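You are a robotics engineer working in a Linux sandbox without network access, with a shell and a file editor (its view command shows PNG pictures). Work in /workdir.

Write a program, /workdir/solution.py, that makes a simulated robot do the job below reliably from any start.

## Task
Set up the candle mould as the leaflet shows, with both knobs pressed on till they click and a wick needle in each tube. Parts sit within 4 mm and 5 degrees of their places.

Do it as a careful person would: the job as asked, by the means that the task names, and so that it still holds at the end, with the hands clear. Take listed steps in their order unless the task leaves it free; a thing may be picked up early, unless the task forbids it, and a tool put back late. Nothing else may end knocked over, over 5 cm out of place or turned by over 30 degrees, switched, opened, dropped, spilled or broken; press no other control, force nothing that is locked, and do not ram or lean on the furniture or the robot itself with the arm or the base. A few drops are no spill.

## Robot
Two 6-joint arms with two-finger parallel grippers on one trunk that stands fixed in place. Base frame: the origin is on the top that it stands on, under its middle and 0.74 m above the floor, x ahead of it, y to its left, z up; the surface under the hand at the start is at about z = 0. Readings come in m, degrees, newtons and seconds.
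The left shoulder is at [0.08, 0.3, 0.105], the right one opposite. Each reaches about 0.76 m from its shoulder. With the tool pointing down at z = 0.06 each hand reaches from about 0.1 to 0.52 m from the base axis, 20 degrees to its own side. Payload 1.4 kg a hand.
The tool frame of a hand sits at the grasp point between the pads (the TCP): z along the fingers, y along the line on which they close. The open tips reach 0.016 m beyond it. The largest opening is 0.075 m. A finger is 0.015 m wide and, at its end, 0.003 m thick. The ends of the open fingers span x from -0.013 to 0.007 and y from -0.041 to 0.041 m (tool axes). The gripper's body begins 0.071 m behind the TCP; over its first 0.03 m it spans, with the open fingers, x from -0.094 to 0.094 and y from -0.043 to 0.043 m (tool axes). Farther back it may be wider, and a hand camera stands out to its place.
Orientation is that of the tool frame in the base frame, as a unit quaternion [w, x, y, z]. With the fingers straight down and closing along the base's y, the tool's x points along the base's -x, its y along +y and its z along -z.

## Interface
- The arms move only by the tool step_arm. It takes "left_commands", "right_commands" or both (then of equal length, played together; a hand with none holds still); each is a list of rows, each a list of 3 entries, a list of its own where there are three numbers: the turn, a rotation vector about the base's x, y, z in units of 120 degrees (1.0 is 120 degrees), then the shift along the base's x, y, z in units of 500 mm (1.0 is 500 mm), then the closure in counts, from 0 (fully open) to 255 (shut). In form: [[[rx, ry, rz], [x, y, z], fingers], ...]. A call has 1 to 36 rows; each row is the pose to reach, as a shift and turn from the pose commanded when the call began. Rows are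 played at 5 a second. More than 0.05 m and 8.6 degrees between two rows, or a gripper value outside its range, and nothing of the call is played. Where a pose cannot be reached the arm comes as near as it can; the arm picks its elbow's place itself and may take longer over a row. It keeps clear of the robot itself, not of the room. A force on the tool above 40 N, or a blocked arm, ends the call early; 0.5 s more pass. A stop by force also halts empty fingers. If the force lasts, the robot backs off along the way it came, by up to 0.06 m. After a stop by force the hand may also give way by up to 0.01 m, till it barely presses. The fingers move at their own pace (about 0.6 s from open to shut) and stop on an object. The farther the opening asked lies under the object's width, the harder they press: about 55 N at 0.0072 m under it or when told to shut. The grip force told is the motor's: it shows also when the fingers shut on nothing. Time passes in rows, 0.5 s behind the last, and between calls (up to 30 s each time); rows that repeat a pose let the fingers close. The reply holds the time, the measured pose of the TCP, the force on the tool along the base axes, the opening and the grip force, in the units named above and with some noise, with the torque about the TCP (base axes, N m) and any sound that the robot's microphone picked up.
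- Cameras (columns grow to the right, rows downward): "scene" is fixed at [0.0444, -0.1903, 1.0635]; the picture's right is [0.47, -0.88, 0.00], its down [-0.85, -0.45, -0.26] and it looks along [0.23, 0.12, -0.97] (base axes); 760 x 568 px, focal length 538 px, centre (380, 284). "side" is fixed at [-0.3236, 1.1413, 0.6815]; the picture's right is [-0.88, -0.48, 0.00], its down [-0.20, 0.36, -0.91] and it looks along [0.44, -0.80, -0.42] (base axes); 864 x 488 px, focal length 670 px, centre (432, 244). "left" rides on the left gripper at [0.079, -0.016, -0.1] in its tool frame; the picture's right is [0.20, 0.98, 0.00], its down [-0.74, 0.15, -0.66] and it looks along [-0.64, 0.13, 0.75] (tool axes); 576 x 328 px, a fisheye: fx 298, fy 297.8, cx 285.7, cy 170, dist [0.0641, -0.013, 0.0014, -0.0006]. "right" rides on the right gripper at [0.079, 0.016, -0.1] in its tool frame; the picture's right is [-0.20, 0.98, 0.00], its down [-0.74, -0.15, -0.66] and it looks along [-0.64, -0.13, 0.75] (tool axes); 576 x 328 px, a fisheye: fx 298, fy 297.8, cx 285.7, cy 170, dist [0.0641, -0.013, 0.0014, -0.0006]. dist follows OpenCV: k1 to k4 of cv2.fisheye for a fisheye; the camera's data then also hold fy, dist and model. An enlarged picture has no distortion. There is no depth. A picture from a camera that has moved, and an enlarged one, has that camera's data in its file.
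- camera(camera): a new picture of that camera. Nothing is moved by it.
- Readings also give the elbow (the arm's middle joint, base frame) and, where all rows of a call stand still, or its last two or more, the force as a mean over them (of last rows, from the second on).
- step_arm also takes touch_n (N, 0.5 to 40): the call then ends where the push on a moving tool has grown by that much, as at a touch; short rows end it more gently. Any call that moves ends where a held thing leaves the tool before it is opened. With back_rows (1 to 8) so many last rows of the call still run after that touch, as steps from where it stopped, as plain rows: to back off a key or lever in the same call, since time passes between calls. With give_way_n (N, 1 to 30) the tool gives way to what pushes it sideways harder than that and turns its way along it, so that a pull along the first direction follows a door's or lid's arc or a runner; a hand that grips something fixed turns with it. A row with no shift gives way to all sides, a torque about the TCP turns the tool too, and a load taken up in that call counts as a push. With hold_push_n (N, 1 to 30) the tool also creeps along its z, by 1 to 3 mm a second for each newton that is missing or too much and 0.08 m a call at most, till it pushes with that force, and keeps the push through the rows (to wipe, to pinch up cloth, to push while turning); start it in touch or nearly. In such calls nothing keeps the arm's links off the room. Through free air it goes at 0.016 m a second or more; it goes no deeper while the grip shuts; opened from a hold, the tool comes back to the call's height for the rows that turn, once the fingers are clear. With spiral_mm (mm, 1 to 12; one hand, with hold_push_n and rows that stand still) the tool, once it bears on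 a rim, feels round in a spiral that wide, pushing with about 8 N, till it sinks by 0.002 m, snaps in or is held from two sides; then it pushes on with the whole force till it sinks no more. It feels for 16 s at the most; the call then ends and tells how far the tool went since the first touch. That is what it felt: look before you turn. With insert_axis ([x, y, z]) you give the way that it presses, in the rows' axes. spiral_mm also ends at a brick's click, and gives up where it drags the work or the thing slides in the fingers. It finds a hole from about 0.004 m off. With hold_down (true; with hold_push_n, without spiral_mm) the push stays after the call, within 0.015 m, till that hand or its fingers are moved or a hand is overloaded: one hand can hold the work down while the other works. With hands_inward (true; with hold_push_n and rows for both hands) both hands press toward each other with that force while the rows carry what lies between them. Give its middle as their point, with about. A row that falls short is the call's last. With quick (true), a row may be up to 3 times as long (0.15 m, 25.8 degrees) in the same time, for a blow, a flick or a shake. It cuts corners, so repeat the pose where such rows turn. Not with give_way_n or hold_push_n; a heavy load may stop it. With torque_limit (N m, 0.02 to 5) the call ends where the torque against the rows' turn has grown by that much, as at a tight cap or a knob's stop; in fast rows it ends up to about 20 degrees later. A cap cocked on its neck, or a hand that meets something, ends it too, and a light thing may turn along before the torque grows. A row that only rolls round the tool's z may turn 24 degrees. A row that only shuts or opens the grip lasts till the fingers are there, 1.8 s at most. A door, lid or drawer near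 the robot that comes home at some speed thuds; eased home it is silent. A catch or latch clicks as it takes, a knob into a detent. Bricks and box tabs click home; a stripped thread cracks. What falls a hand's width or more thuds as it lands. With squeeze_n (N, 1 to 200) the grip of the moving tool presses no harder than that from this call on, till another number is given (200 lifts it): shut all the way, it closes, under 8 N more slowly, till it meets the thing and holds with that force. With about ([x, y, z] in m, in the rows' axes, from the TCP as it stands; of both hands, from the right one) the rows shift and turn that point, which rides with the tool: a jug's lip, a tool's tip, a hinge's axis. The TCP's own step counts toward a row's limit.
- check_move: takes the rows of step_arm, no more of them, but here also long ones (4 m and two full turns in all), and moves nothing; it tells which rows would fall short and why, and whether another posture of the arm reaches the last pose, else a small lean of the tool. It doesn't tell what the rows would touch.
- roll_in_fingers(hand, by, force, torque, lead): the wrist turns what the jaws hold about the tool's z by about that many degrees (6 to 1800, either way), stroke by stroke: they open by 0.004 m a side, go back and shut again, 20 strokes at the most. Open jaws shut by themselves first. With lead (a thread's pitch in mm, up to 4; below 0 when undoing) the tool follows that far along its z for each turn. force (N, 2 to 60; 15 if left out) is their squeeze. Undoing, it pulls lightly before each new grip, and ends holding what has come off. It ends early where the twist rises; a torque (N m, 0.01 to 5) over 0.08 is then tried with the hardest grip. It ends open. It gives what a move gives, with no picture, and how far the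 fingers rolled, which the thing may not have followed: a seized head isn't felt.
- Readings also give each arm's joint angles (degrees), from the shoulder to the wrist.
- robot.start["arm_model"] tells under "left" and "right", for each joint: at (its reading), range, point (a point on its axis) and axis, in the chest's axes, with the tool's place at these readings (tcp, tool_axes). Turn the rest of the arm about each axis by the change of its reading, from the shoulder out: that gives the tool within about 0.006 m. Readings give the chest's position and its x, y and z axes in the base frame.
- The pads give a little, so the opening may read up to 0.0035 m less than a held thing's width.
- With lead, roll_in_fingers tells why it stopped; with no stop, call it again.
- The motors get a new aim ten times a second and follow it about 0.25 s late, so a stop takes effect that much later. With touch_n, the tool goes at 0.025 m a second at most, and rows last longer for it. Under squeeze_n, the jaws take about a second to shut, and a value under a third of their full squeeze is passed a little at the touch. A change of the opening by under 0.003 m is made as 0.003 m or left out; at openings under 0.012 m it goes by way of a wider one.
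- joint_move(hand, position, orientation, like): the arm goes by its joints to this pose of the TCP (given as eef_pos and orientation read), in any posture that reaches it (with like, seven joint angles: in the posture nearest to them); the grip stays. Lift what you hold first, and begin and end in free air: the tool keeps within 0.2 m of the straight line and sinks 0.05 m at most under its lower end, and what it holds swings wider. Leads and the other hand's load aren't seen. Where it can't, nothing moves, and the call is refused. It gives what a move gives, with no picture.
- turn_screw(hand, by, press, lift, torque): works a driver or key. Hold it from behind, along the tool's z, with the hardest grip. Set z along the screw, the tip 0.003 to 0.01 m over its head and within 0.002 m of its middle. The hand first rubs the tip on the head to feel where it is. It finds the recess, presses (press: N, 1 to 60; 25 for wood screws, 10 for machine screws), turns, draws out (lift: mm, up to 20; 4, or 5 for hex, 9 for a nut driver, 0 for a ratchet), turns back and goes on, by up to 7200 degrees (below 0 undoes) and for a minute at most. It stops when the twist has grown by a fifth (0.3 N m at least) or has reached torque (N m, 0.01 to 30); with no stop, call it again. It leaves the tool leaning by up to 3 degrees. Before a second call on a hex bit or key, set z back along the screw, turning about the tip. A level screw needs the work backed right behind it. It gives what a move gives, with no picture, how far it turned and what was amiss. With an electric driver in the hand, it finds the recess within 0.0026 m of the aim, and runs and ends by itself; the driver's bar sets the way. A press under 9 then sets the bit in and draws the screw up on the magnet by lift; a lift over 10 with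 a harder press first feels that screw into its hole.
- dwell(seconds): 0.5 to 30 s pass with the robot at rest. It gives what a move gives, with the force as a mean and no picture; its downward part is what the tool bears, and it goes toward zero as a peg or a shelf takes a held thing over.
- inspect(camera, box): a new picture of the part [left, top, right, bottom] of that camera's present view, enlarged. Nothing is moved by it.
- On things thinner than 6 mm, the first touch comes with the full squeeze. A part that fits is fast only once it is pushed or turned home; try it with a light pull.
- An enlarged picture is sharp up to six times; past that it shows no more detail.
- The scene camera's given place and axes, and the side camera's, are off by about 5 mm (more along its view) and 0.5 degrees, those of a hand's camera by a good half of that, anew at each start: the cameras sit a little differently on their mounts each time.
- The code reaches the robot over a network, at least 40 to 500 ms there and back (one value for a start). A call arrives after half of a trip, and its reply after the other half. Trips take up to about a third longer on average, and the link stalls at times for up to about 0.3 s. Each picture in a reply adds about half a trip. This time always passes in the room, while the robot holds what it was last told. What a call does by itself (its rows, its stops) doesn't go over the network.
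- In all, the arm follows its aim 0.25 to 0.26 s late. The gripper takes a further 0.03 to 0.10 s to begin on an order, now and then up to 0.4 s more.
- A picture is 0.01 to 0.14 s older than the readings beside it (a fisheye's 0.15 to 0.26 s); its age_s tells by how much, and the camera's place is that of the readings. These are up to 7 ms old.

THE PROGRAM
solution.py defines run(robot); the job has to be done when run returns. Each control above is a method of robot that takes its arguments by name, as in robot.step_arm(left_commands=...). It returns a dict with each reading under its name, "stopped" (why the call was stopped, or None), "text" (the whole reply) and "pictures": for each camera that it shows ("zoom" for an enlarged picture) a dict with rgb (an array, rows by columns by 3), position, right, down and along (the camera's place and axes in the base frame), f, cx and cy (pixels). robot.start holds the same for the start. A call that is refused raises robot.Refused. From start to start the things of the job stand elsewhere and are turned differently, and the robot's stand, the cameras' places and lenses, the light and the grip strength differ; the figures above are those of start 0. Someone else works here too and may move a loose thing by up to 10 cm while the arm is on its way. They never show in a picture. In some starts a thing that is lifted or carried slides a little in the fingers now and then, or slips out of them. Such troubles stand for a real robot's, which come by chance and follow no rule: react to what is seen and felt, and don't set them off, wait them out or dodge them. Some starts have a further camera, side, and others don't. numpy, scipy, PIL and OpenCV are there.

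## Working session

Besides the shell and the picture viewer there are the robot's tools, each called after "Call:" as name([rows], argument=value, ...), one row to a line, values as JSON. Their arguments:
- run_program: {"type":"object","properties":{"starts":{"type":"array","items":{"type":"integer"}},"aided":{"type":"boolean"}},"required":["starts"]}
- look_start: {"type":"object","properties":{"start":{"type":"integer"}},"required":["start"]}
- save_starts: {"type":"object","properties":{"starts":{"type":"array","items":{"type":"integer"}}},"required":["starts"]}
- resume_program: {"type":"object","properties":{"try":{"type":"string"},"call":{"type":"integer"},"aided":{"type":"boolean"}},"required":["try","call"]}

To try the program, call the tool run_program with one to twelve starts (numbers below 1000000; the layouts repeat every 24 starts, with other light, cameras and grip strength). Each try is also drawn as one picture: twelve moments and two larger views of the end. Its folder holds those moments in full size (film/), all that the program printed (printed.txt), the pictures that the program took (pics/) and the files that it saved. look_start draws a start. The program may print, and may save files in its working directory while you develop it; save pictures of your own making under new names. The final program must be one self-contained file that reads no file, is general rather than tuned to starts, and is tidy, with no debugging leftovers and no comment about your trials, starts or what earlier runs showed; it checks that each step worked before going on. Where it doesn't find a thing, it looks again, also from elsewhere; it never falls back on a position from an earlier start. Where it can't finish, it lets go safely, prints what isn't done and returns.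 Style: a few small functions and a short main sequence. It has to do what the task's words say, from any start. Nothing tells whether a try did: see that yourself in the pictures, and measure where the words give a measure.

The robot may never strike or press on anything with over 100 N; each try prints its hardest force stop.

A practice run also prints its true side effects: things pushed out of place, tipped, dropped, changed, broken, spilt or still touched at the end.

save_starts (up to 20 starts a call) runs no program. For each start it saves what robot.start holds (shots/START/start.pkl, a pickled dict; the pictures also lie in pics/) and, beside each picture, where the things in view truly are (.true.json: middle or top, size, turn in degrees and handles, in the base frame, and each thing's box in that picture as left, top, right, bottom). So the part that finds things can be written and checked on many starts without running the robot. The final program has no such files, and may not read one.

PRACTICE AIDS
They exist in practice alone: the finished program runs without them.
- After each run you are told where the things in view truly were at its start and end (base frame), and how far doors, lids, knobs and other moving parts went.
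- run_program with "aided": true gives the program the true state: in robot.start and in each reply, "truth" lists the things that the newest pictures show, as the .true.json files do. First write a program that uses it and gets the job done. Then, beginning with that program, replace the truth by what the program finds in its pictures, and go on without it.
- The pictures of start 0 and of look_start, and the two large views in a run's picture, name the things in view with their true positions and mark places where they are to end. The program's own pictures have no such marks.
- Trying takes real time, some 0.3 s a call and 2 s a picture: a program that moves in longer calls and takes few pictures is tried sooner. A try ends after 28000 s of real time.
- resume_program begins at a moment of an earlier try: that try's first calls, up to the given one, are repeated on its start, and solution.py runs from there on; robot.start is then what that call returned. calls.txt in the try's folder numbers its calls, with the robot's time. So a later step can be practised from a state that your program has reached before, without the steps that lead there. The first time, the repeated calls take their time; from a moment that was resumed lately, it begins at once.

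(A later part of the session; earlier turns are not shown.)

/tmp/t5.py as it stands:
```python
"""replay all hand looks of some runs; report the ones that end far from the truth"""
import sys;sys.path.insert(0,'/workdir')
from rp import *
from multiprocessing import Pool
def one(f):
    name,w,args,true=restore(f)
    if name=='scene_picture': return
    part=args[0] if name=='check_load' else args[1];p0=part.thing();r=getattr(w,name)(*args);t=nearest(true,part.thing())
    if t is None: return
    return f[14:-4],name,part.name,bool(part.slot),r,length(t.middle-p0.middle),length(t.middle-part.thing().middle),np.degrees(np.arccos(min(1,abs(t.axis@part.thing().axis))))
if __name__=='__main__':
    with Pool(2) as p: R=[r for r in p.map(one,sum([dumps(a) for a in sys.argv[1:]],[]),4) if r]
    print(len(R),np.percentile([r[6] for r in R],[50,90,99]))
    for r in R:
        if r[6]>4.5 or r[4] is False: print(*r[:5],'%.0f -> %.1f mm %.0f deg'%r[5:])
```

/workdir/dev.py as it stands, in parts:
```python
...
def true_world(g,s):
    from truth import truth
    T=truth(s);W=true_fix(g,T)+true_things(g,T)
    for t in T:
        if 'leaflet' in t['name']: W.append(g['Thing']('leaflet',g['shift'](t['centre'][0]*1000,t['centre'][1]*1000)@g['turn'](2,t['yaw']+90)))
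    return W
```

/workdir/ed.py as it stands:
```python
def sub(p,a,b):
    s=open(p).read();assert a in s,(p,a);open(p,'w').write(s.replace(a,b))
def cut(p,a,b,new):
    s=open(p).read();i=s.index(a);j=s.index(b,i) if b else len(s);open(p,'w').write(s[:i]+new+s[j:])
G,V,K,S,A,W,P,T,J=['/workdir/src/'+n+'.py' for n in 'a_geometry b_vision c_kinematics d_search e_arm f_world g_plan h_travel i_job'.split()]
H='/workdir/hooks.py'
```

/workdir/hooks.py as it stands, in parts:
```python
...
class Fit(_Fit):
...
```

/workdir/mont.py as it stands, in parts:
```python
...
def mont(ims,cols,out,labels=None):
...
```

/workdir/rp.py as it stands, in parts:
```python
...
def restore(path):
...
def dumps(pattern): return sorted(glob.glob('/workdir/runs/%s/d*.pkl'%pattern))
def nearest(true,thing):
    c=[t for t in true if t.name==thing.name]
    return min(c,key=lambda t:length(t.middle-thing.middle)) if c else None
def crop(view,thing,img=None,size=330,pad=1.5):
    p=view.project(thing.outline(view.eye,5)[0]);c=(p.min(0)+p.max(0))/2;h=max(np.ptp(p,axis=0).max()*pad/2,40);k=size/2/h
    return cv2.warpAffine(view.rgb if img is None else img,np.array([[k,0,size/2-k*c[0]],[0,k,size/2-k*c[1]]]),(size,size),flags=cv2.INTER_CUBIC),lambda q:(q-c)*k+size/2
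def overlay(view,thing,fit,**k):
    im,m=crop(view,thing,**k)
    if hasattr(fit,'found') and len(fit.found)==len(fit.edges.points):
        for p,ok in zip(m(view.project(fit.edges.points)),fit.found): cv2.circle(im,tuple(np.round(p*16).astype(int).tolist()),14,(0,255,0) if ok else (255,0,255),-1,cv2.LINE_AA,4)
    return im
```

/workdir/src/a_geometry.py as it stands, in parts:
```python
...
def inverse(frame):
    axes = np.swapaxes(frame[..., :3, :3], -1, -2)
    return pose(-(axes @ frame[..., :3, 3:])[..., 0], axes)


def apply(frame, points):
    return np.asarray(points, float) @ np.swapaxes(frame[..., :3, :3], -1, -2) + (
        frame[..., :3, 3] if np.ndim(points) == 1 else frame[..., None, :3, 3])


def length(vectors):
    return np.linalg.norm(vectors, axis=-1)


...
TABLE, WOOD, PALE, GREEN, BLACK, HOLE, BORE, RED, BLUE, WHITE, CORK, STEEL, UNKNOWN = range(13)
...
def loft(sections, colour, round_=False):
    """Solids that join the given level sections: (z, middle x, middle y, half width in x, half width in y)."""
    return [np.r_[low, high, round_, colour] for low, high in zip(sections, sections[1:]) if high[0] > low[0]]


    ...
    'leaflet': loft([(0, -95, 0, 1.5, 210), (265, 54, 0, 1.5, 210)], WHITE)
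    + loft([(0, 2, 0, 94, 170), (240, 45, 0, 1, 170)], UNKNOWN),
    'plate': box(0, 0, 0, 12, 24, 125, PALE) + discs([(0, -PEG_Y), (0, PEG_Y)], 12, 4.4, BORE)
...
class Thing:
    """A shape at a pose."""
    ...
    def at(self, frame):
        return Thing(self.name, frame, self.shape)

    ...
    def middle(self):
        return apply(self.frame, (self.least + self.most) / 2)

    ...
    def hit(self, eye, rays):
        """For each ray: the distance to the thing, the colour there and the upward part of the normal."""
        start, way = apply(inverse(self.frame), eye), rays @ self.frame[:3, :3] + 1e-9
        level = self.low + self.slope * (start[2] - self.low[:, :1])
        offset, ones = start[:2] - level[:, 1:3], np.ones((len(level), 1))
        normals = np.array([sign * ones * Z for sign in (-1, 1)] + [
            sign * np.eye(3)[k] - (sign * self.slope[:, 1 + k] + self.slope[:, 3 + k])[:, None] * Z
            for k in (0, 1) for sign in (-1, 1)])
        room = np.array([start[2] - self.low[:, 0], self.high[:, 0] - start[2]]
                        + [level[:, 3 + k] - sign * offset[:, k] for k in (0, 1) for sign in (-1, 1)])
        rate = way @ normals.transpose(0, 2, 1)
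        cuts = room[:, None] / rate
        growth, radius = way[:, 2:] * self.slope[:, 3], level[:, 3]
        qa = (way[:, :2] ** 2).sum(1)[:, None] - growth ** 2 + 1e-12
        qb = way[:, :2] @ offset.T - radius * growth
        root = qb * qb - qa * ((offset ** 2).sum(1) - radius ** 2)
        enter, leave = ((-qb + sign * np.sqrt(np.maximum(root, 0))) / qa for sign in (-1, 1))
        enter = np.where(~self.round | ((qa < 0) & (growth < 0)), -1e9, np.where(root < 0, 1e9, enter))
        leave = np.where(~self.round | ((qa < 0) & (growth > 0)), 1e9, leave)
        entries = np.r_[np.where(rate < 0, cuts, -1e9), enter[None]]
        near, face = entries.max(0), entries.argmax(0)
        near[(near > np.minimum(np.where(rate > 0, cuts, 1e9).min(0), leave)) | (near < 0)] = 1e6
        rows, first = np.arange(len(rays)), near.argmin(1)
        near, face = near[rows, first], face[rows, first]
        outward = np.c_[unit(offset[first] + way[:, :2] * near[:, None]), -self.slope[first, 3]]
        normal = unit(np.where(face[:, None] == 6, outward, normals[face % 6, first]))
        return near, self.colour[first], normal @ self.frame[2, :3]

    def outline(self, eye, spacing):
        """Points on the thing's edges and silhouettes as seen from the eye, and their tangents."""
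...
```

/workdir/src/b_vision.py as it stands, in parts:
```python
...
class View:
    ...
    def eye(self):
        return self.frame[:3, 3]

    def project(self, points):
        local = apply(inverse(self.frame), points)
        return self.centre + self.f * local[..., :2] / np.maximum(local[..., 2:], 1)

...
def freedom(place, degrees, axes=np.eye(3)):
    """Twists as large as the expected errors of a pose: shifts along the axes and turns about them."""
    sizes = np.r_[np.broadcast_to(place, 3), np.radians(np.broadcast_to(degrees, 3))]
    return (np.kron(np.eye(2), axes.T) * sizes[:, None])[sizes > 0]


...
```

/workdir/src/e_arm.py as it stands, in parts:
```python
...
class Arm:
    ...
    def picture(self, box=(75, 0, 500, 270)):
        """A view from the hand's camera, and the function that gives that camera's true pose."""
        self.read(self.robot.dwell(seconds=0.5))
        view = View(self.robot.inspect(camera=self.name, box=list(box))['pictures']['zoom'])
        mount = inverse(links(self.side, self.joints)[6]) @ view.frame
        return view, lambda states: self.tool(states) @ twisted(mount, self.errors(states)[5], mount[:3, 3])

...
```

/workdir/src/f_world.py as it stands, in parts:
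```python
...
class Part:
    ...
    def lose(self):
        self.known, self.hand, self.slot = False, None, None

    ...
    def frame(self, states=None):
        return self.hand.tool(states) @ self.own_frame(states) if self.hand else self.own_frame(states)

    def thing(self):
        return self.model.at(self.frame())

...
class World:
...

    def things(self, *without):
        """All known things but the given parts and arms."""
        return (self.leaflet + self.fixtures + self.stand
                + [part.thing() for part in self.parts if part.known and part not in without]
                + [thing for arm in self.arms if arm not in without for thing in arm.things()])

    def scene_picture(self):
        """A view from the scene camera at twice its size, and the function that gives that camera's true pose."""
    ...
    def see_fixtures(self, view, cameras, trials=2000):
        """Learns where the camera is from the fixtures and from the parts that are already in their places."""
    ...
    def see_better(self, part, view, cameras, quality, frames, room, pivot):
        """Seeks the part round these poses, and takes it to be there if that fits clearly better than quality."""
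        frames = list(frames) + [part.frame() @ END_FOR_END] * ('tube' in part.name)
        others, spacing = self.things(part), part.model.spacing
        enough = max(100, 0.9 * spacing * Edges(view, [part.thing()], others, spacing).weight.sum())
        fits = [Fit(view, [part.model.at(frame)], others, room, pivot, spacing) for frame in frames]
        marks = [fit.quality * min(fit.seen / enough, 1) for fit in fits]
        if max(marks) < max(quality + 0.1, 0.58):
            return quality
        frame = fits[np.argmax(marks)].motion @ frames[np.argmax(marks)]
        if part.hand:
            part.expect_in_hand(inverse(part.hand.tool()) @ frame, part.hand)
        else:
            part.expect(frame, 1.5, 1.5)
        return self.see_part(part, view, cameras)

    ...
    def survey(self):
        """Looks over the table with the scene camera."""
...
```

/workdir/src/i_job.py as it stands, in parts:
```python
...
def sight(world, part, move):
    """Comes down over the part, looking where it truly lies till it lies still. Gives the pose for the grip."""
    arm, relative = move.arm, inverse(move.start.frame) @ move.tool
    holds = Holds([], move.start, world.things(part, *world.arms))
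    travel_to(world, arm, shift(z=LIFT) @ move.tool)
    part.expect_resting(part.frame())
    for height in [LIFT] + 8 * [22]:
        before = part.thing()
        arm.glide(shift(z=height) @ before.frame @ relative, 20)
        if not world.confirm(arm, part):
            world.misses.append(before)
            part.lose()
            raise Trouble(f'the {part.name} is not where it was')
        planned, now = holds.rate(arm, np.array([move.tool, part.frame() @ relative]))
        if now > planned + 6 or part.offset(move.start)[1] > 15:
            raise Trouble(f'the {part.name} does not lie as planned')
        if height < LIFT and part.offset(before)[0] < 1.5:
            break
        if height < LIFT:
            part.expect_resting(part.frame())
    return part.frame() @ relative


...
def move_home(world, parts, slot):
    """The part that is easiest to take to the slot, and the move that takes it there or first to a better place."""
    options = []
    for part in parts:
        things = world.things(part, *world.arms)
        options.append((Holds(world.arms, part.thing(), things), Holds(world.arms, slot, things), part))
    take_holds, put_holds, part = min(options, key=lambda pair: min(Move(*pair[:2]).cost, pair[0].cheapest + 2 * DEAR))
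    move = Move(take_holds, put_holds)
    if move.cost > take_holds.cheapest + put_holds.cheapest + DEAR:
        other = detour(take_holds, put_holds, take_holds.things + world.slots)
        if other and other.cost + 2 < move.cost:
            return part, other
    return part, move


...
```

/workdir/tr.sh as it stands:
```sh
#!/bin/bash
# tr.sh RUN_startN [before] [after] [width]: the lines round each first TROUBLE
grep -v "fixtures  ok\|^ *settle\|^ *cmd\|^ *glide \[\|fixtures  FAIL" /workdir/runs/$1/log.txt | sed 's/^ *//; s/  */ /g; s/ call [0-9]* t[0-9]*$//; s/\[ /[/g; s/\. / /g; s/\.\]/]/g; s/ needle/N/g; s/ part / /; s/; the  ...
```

View /workdir/pics/v.png

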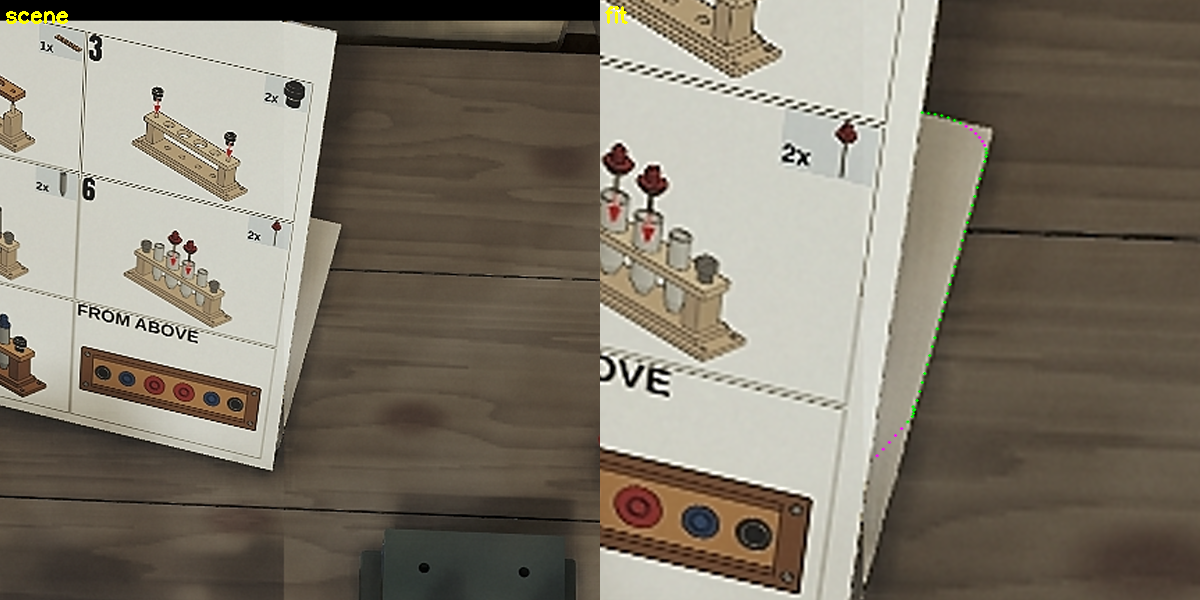

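```bash
cd /workdir && for s in 29 35 46; do echo "== $s"; ./tr.sh 025_start$s 5 0 150 | grep -v "let_go\|look_round\|survey"; done
```

```text
== 29
> carry thick tube[-59 38 22] move(right cost 5.3 lean 110 at [10.6 0 103 ])to[102 -481 16]
> take thick tube[-59 38 22] move(right cost 5.3 lean 110 at [10.6 0 103 ])to[102 -481 16]
v10 thick tube ok q0.99 len246 moved [0.4 1.1 2.4] [0.6 -0.6 -0.2] err [0.4 2.2 -0.3] true [-59 37 25] yaw -28.0 tilt 74
v11 thick tube ok q0.87 len274 moved [-0.2 -0.3 0.1] [0.5 -0.5 0 ] err [0 1.9 -0.1] true [-59 37 25] yaw -28.0 tilt 74
!! call 61 step_arm stopped in row 1 (right hand): the held thing left the tool
TROUBLE the right arm stopped in row 1 (right hand): the held thing left the tool
--
glide held [0 0 -53.9] off [-0.4 -0.1 7.9] [-0.5 -0.3 -0.1] F [-0.1 -0.7 -1.9] gap 29.6 lead 2.5 call 347
= True z 113.9
> release thick tube[0 23 70] to[0 24 69]
v41 thick tube ok q0.53 len211 moved [-2.1 -3.8 3 ] [0.3 0.2 0 ] err [-3.1 -3.8 3.1] true [1 24 69] yaw 124.0 tilt 0
v41 thick tube ok q0.72 len183 moved [0 -0 0.1] [-0 -0 -0] err [0.7 -1.5 25.7] true [1 24 69] yaw 124.0 tilt 0
TROUBLE the thick tube does not sit right
--
= move(right cost 9.4 lean -100 at [-12.2 0 54.9])to[80 -487 16]
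> carry thick tube[2 23 95] move(right cost 9.4 lean -100 at [-12.2 0 54.9])to[80 -487 16]
> take thick tube[2 23 95] move(right cost 9.4 lean -100 at [-12.2 0 54.9])to[80 -487 16]
v43 thick tube ok q0.67 len213 moved [-1 1.5 -1.6] [1.5 2.2 -0.1] err [-0.2 -0 24.1] true [1 24 69] yaw 124.0 tilt 0
v43 thick tube ok q0.95 len184 moved [0 0 0] [0 0 0] err [-0.6 -0.1 0.6] true [1 24 69] yaw 124.0 tilt 0
TROUBLE the thick tube does not lie as planned
--
glide held [0 0 -9.6] off [0.1 0.9 7 ] [0.5 -0.8 0 ] F [-0.4 0.6 0.2] gap 14.2 lead 1.2 call 812
= True z 151.2
> release redN[1 -22 97] to[0 -24 97]
v95 redN ok q0.51 len202 moved [-5.3 0 -0.4] [0.7 0.2 -0 ] err [-5.3 0 -0.4] true [0 -24 97] yaw 95.0 tilt 0
v95 redN ok q0.59 len195 moved [-0.4 0.3 -0.2] [0.1 0.1 0 ] err [-6.9 2.7 12.9] true [0 -24 97] yaw 95.0 tilt 0
TROUBLE the redN does not sit right
== 35
glide held [0 0 -53.6] off [2 0.6 6.9] [0.4 -0.5 -0.7] F [0.6 1.5 -1.6] gap 29.6 lead 1.7 call 405
= True z 112.4
> release thick tube[3 -24 69] to[0 -24 69]
v51 thick tube FAIL q0.31 len288 moved [0 0 0] [0 0 0] err [-1 -0 0.1] true [1 -24 69] yaw 101.0 tilt 0
v51 thick tube ok q0.73 len222 moved [-0.2 0 0.1] [0.2 0 -0 ] err [-0.3 0.8 13.6] true [1 -24 69] yaw 101.0 tilt 0
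TROUBLE the thick tube does not sit right
== 46
> carry thick tube[-102 157 16] move(left cost 10.6 lean 120 at [9.4 0 47.3])to[-99 -226 16]
> take thick tube[-102 157 16] move(left cost 10.6 lean 120 at [9.4 0 47.3])to[-99 -226 16]
v35 thick tube ok q0.94 len265 moved [0.4 0.2 -0.9] [-0.3 -2.3 -0.3] err [-0.3 0.2 -0.5] true [-101 157 16] yaw 82.0 tilt 90
v36 thick tube ok q0.88 len208 moved [-0.1 0 -0.1] [-0 -0.1 0 ] err [-0.4 0.2 -0.5] true [-101 157 16] yaw 82.0 tilt 90
!! call 288 step_arm None ["left hand out of reach, approached as far as the arm can: row 1 (row 1: the arm would meet the robot's body; short by 0.00
TROUBLE the left arm fell short
```

```bash
cd /workdir && cat > /tmp/t6.py <<'E'
import sys;sys.path.insert(0,'/workdir')
from rp import *
ims=[];labs=[]
name,w,args,true=restore(dumps('025_start47')[-1])
view,cam=w.scene_picture();view.frame=cam(w.belief.mean);L=w.leaflet[0]
im,m=crop(view,L,size=400,pad=1.1)
for p in m(view.project(L.outline(view.eye,6)[0])): cv2.circle(im,tuple(np.round(p).astype(int).tolist()),1,(0,255,0),-1)
ims.append(im);labs.append('leaflet');print(L.frame[:3,3],apply(inverse(L.frame),[620,160,15]))
for a in ['025_start29/41','025_start35/51','025_start29/95']:
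    name,w,args,true=restore('/workdir/runs/%s/d%03d.pkl'%(a.split('/')[0],int(a.split('/')[1])))
    arm,part=args;view,cam=arm.picture();w.see_fixtures(view,cam);t=nearest(true,part.thing())
    fit=Fit(view,[t],w.things(part),freedom(1,0.5),t.middle,t.spacing)
    ims+=[crop(view,t,pad=1.2,size=400)[0],overlay(view,t,fit,pad=1.2,size=400)];labs+=[a[4:],'q%.2f'%fit.quality]
mont(ims,4,'/workdir/pics/v.png',labs)
E
OMP_NUM_THREADS=1 python /tmp/t6.py
```

```text
[641.54 356.42   0.  ] [  19.99 -196.59   15.  ]
```

View /workdir/pics/v.png

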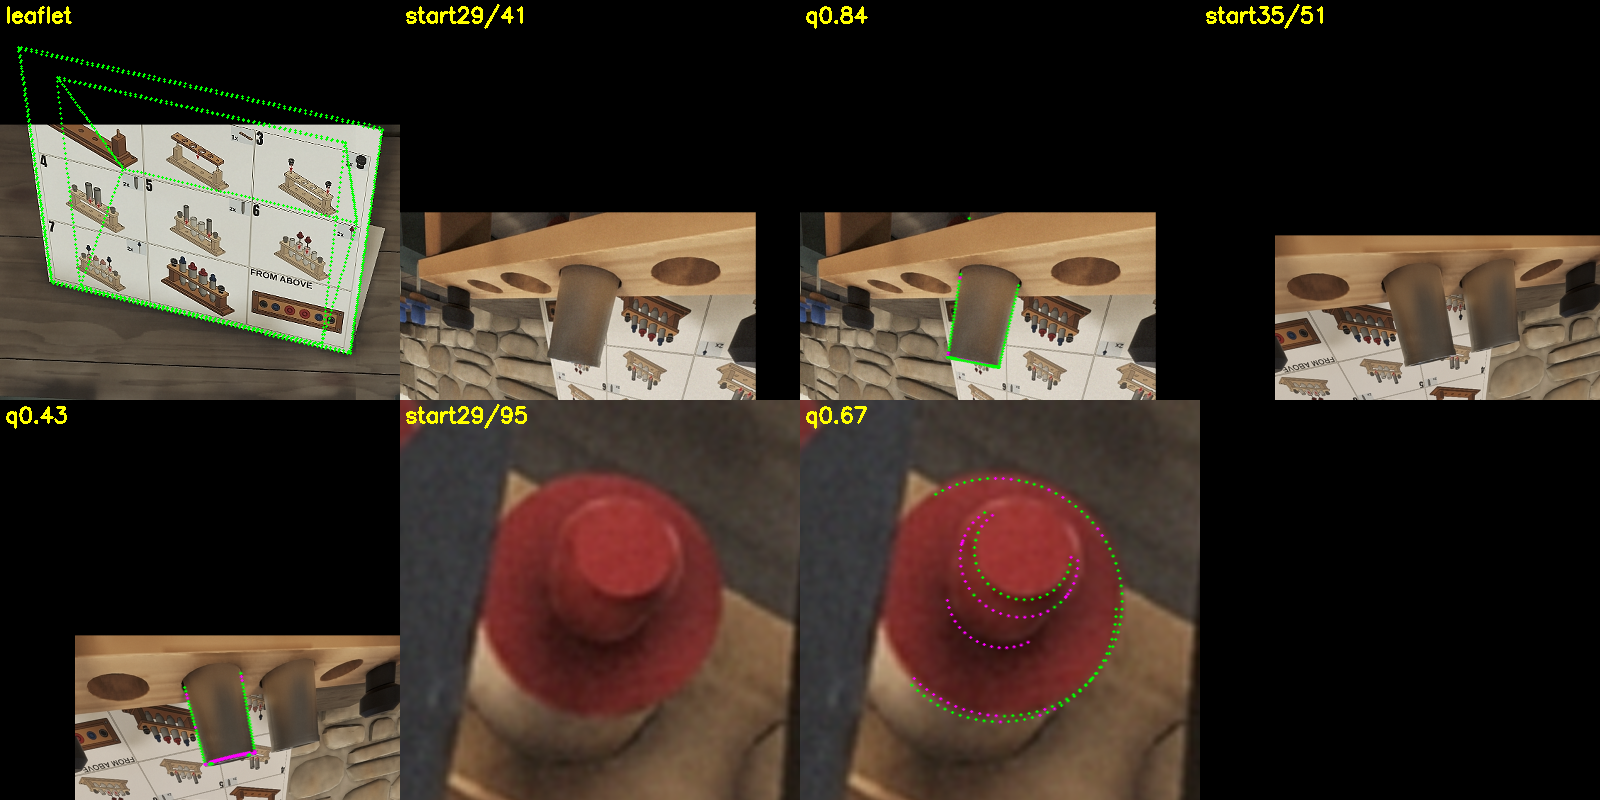

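```bash
cd /workdir && python - <<'E'
import sys;sys.path.insert(0,'/workdir')
from ed import *
sub(G,"loft([(0, 2, 0, 94, 170), (240, 45, 0, 1, 170)], UNKNOWN)","loft([(0, 2, 0, 94, 208), (240, 45, 0, 1, 208)], UNKNOWN)")
sub(G,"""        return near, self.colour[first], normal @ self.frame[2, :3]
""","""        colour = self.colour[first]
        return near, np.where((colour == HOLE) & (abs(way[:, 2]) < 0.25), STEEL, colour), normal @ self.frame[2, :3]
""")
sub(G,'''"""For each ray: the distance to the thing, the colour there and the upward part of the normal."""''','''"""For each ray: the distance to the thing, the colour there and the upward part of the normal.

        Seen at a glancing angle, a hole shows its wall and is not dark.
        """''')
sub(W,"max(quality + 0.1, 0.58)","max(quality + (0.25 if part.slot else 0.1), 0.58)")
sub(J,"""    for part in parts:
        part.lose()
""","""    for part in parts:
        world.give_up(part)
""")
sub(J,"""            world.misses.append(before)
            part.lose()
""","""            world.give_up(part)
""")
sub(W,"""    def things(self, *without):""",'''    def give_up(self, part):
        """Drops what is known of a part, and distrusts that place from now on."""
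        self.misses.append(part.thing())
        part.lose()

    def things(self, *without):''')
E
cat > /tmp/t7.py <<'E'
"""replay first surveys (both postures where needed) and compare with the true start layout"""
import sys;sys.path.insert(0,'/workdir')
from rp import *
from multiprocessing import Pool
def one(d):
    s=int(d.split('start')[1])%24;name,w,args,true=restore(d+'/d001.pkl');t0=time.time();w.survey()
    W=true_world(globals(),s);sh=W[0].frame@inverse(w.origin);out=d[14:]
    for p in w.parts:
        if not p.known: out+=' [%s?]'%p.name;continue
        th=p.thing();th=th.at(sh@th.frame);t=nearest(W,th);e=length(t.middle-th.middle) if t else 999
        if e>6: out+=' [%s %.0f at %s]'%(p.name,e,th.middle.round())
    t=nearest(W,Thing('leaflet',np.eye(4)))
    return out+(' leaflet %s'%('%.0f'%length(apply(sh,w.leaflet[0].middle)-t.middle) if t else 'found') if w.leaflet else ' NO LEAFLET')+' t%.0f'%(time.time()-t0)
if __name__=='__main__':
    with Pool(2) as p:
        for o in p.imap(one,sorted(sum([glob.glob('/workdir/runs/'+a) for a in sys.argv[1:]],[]))): print(o,flush=True)
E
cp /tmp/t7.py sur.py; cp /tmp/t5.py looks.py
export OMP_NUM_THREADS=1 OPENBLAS_NUM_THREADS=1; timeout 570 python sur.py '02[345]_*'
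```

```text
023_start0 [thick tube 11 at [386. 466.  16.]] leaflet 0 t27
023_start1 leaflet 1 t26
023_start10 leaflet 1 t32
023_start13 leaflet 1 t30
023_start3 leaflet 1 t32
023_start4 leaflet 1 t32
023_start6 [red needle?] leaflet 2 t25
023_start9 leaflet found t31
024_start15 leaflet 2 t30
024_start16 [thick tube?] NO LEAFLET t33
024_start17 leaflet 1 t28
024_start18 leaflet 0 t31
024_start19 leaflet 1 t33
024_start20 leaflet 1 t30
024_start7 leaflet 2 t29
024_start8 leaflet found t29
025_start26 leaflet 1 t28
025_start29 leaflet 2 t30
025_start35 [thick tube?] leaflet found t24
025_start37 leaflet 1 t27
025_start43 leaflet 1 t29
025_start45 leaflet 1 t29
025_start46 leaflet found t24
025_start47 [thick tube?] [slim tube 520 at [452.  31.  12.]] leaflet found t27
```

```bash
cd /workdir && export OMP_NUM_THREADS=1 OPENBLAS_NUM_THREADS=1; timeout 570 python looks.py '025_*'
```

```text
670 [1.15 2.8  5.3 ]
025_start26/d028 confirm thick tube False False 3 -> 2.5 mm 2 deg
025_start26/d032 check_load thick tube False None 2 -> 4.5 mm 2 deg
025_start26/d068 check_load red needle False None 5 -> 4.8 mm 2 deg
025_start26/d070 check_load red needle False None 3 -> 4.6 mm 1 deg
025_start26/d071 check_load red needle False None 5 -> 4.6 mm 1 deg
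025_start26/d076 check_load red needle False None 1 -> 4.7 mm 3 deg
025_start26/d077 check_load red needle False None 5 -> 4.9 mm 3 deg
025_start26/d079 confirm red needle True False 1 -> 1.0 mm 0 deg
025_start29/d097 confirm red needle False True 14 -> 4.7 mm 6 deg
025_start35/d053 confirm thick tube False True 14 -> 13.2 mm 3 deg
025_start35/d054 confirm thick tube False True 13 -> 9.4 mm 3 deg
025_start35/d055 confirm thick tube False True 9 -> 7.2 mm 3 deg
025_start35/d056 confirm thick tube False True 7 -> 5.4 mm 2 deg
025_start37/d011 confirm plate False False 91 -> 90.7 mm 0 deg
025_start43/d038 confirm thick tube False True 1 -> 4.5 mm 2 deg
025_start43/d042 confirm thick tube False True 1 -> 4.7 mm 2 deg
025_start45/d040 confirm thick tube False True 2 -> 5.0 mm 1 deg
025_start45/d041 confirm thick tube False True 5 -> 5.4 mm 1 deg
025_start47/d022 confirm knob False True 4 -> 4.6 mm 0 deg
025_start47/d024 check_load knob False None 5 -> 5.2 mm 0 deg
025_start47/d035 confirm thick tube True True 4 -> 5.7 mm 1 deg
```

```bash
cd /workdir && ls && wc -l src/* && cat mk.sh
```

```text
ba.py
ba2.py
cache
calib.pkl
calib2.pkl
cam3.pkl
core0.py
dev.py
ed.py
exp1.py
exp2.py
exp3.py
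exp4.py
exp5.py
exp6.py
exp7.py
exp8.py
fr.py
hooks.py
kin0.py
km.py
km2.py
km3.py
lg.sh
looks.py
mk.sh
mont.py
pics
rp.py
runs
shots
solution.py
src
src_v0
src_v1
src_v2
src_v3
start0
sur.py
sv.py
t.py
t2.py
t8.py
t8b.py
tp.py
tr.sh
track.pkl
truth.py
ts.py
tv.py
vw.py
  292 src/a_geometry.py
  189 src/b_vision.py
  149 src/c_kinematics.py
  206 src/d_search.py
  150 src/e_arm.py
  215 src/f_world.py
  121 src/g_plan.py
  102 src/h_travel.py
  297 src/i_job.py
 1721 total
#!/bin/bash
cd /workdir; cat src/[a-z]_*.py > solution.py; [ "$1" = final ] || cat hooks.py >> solution.py; python -c "import ast;ast.parse(open('solution.py').read())" && wc -l solution.py
```

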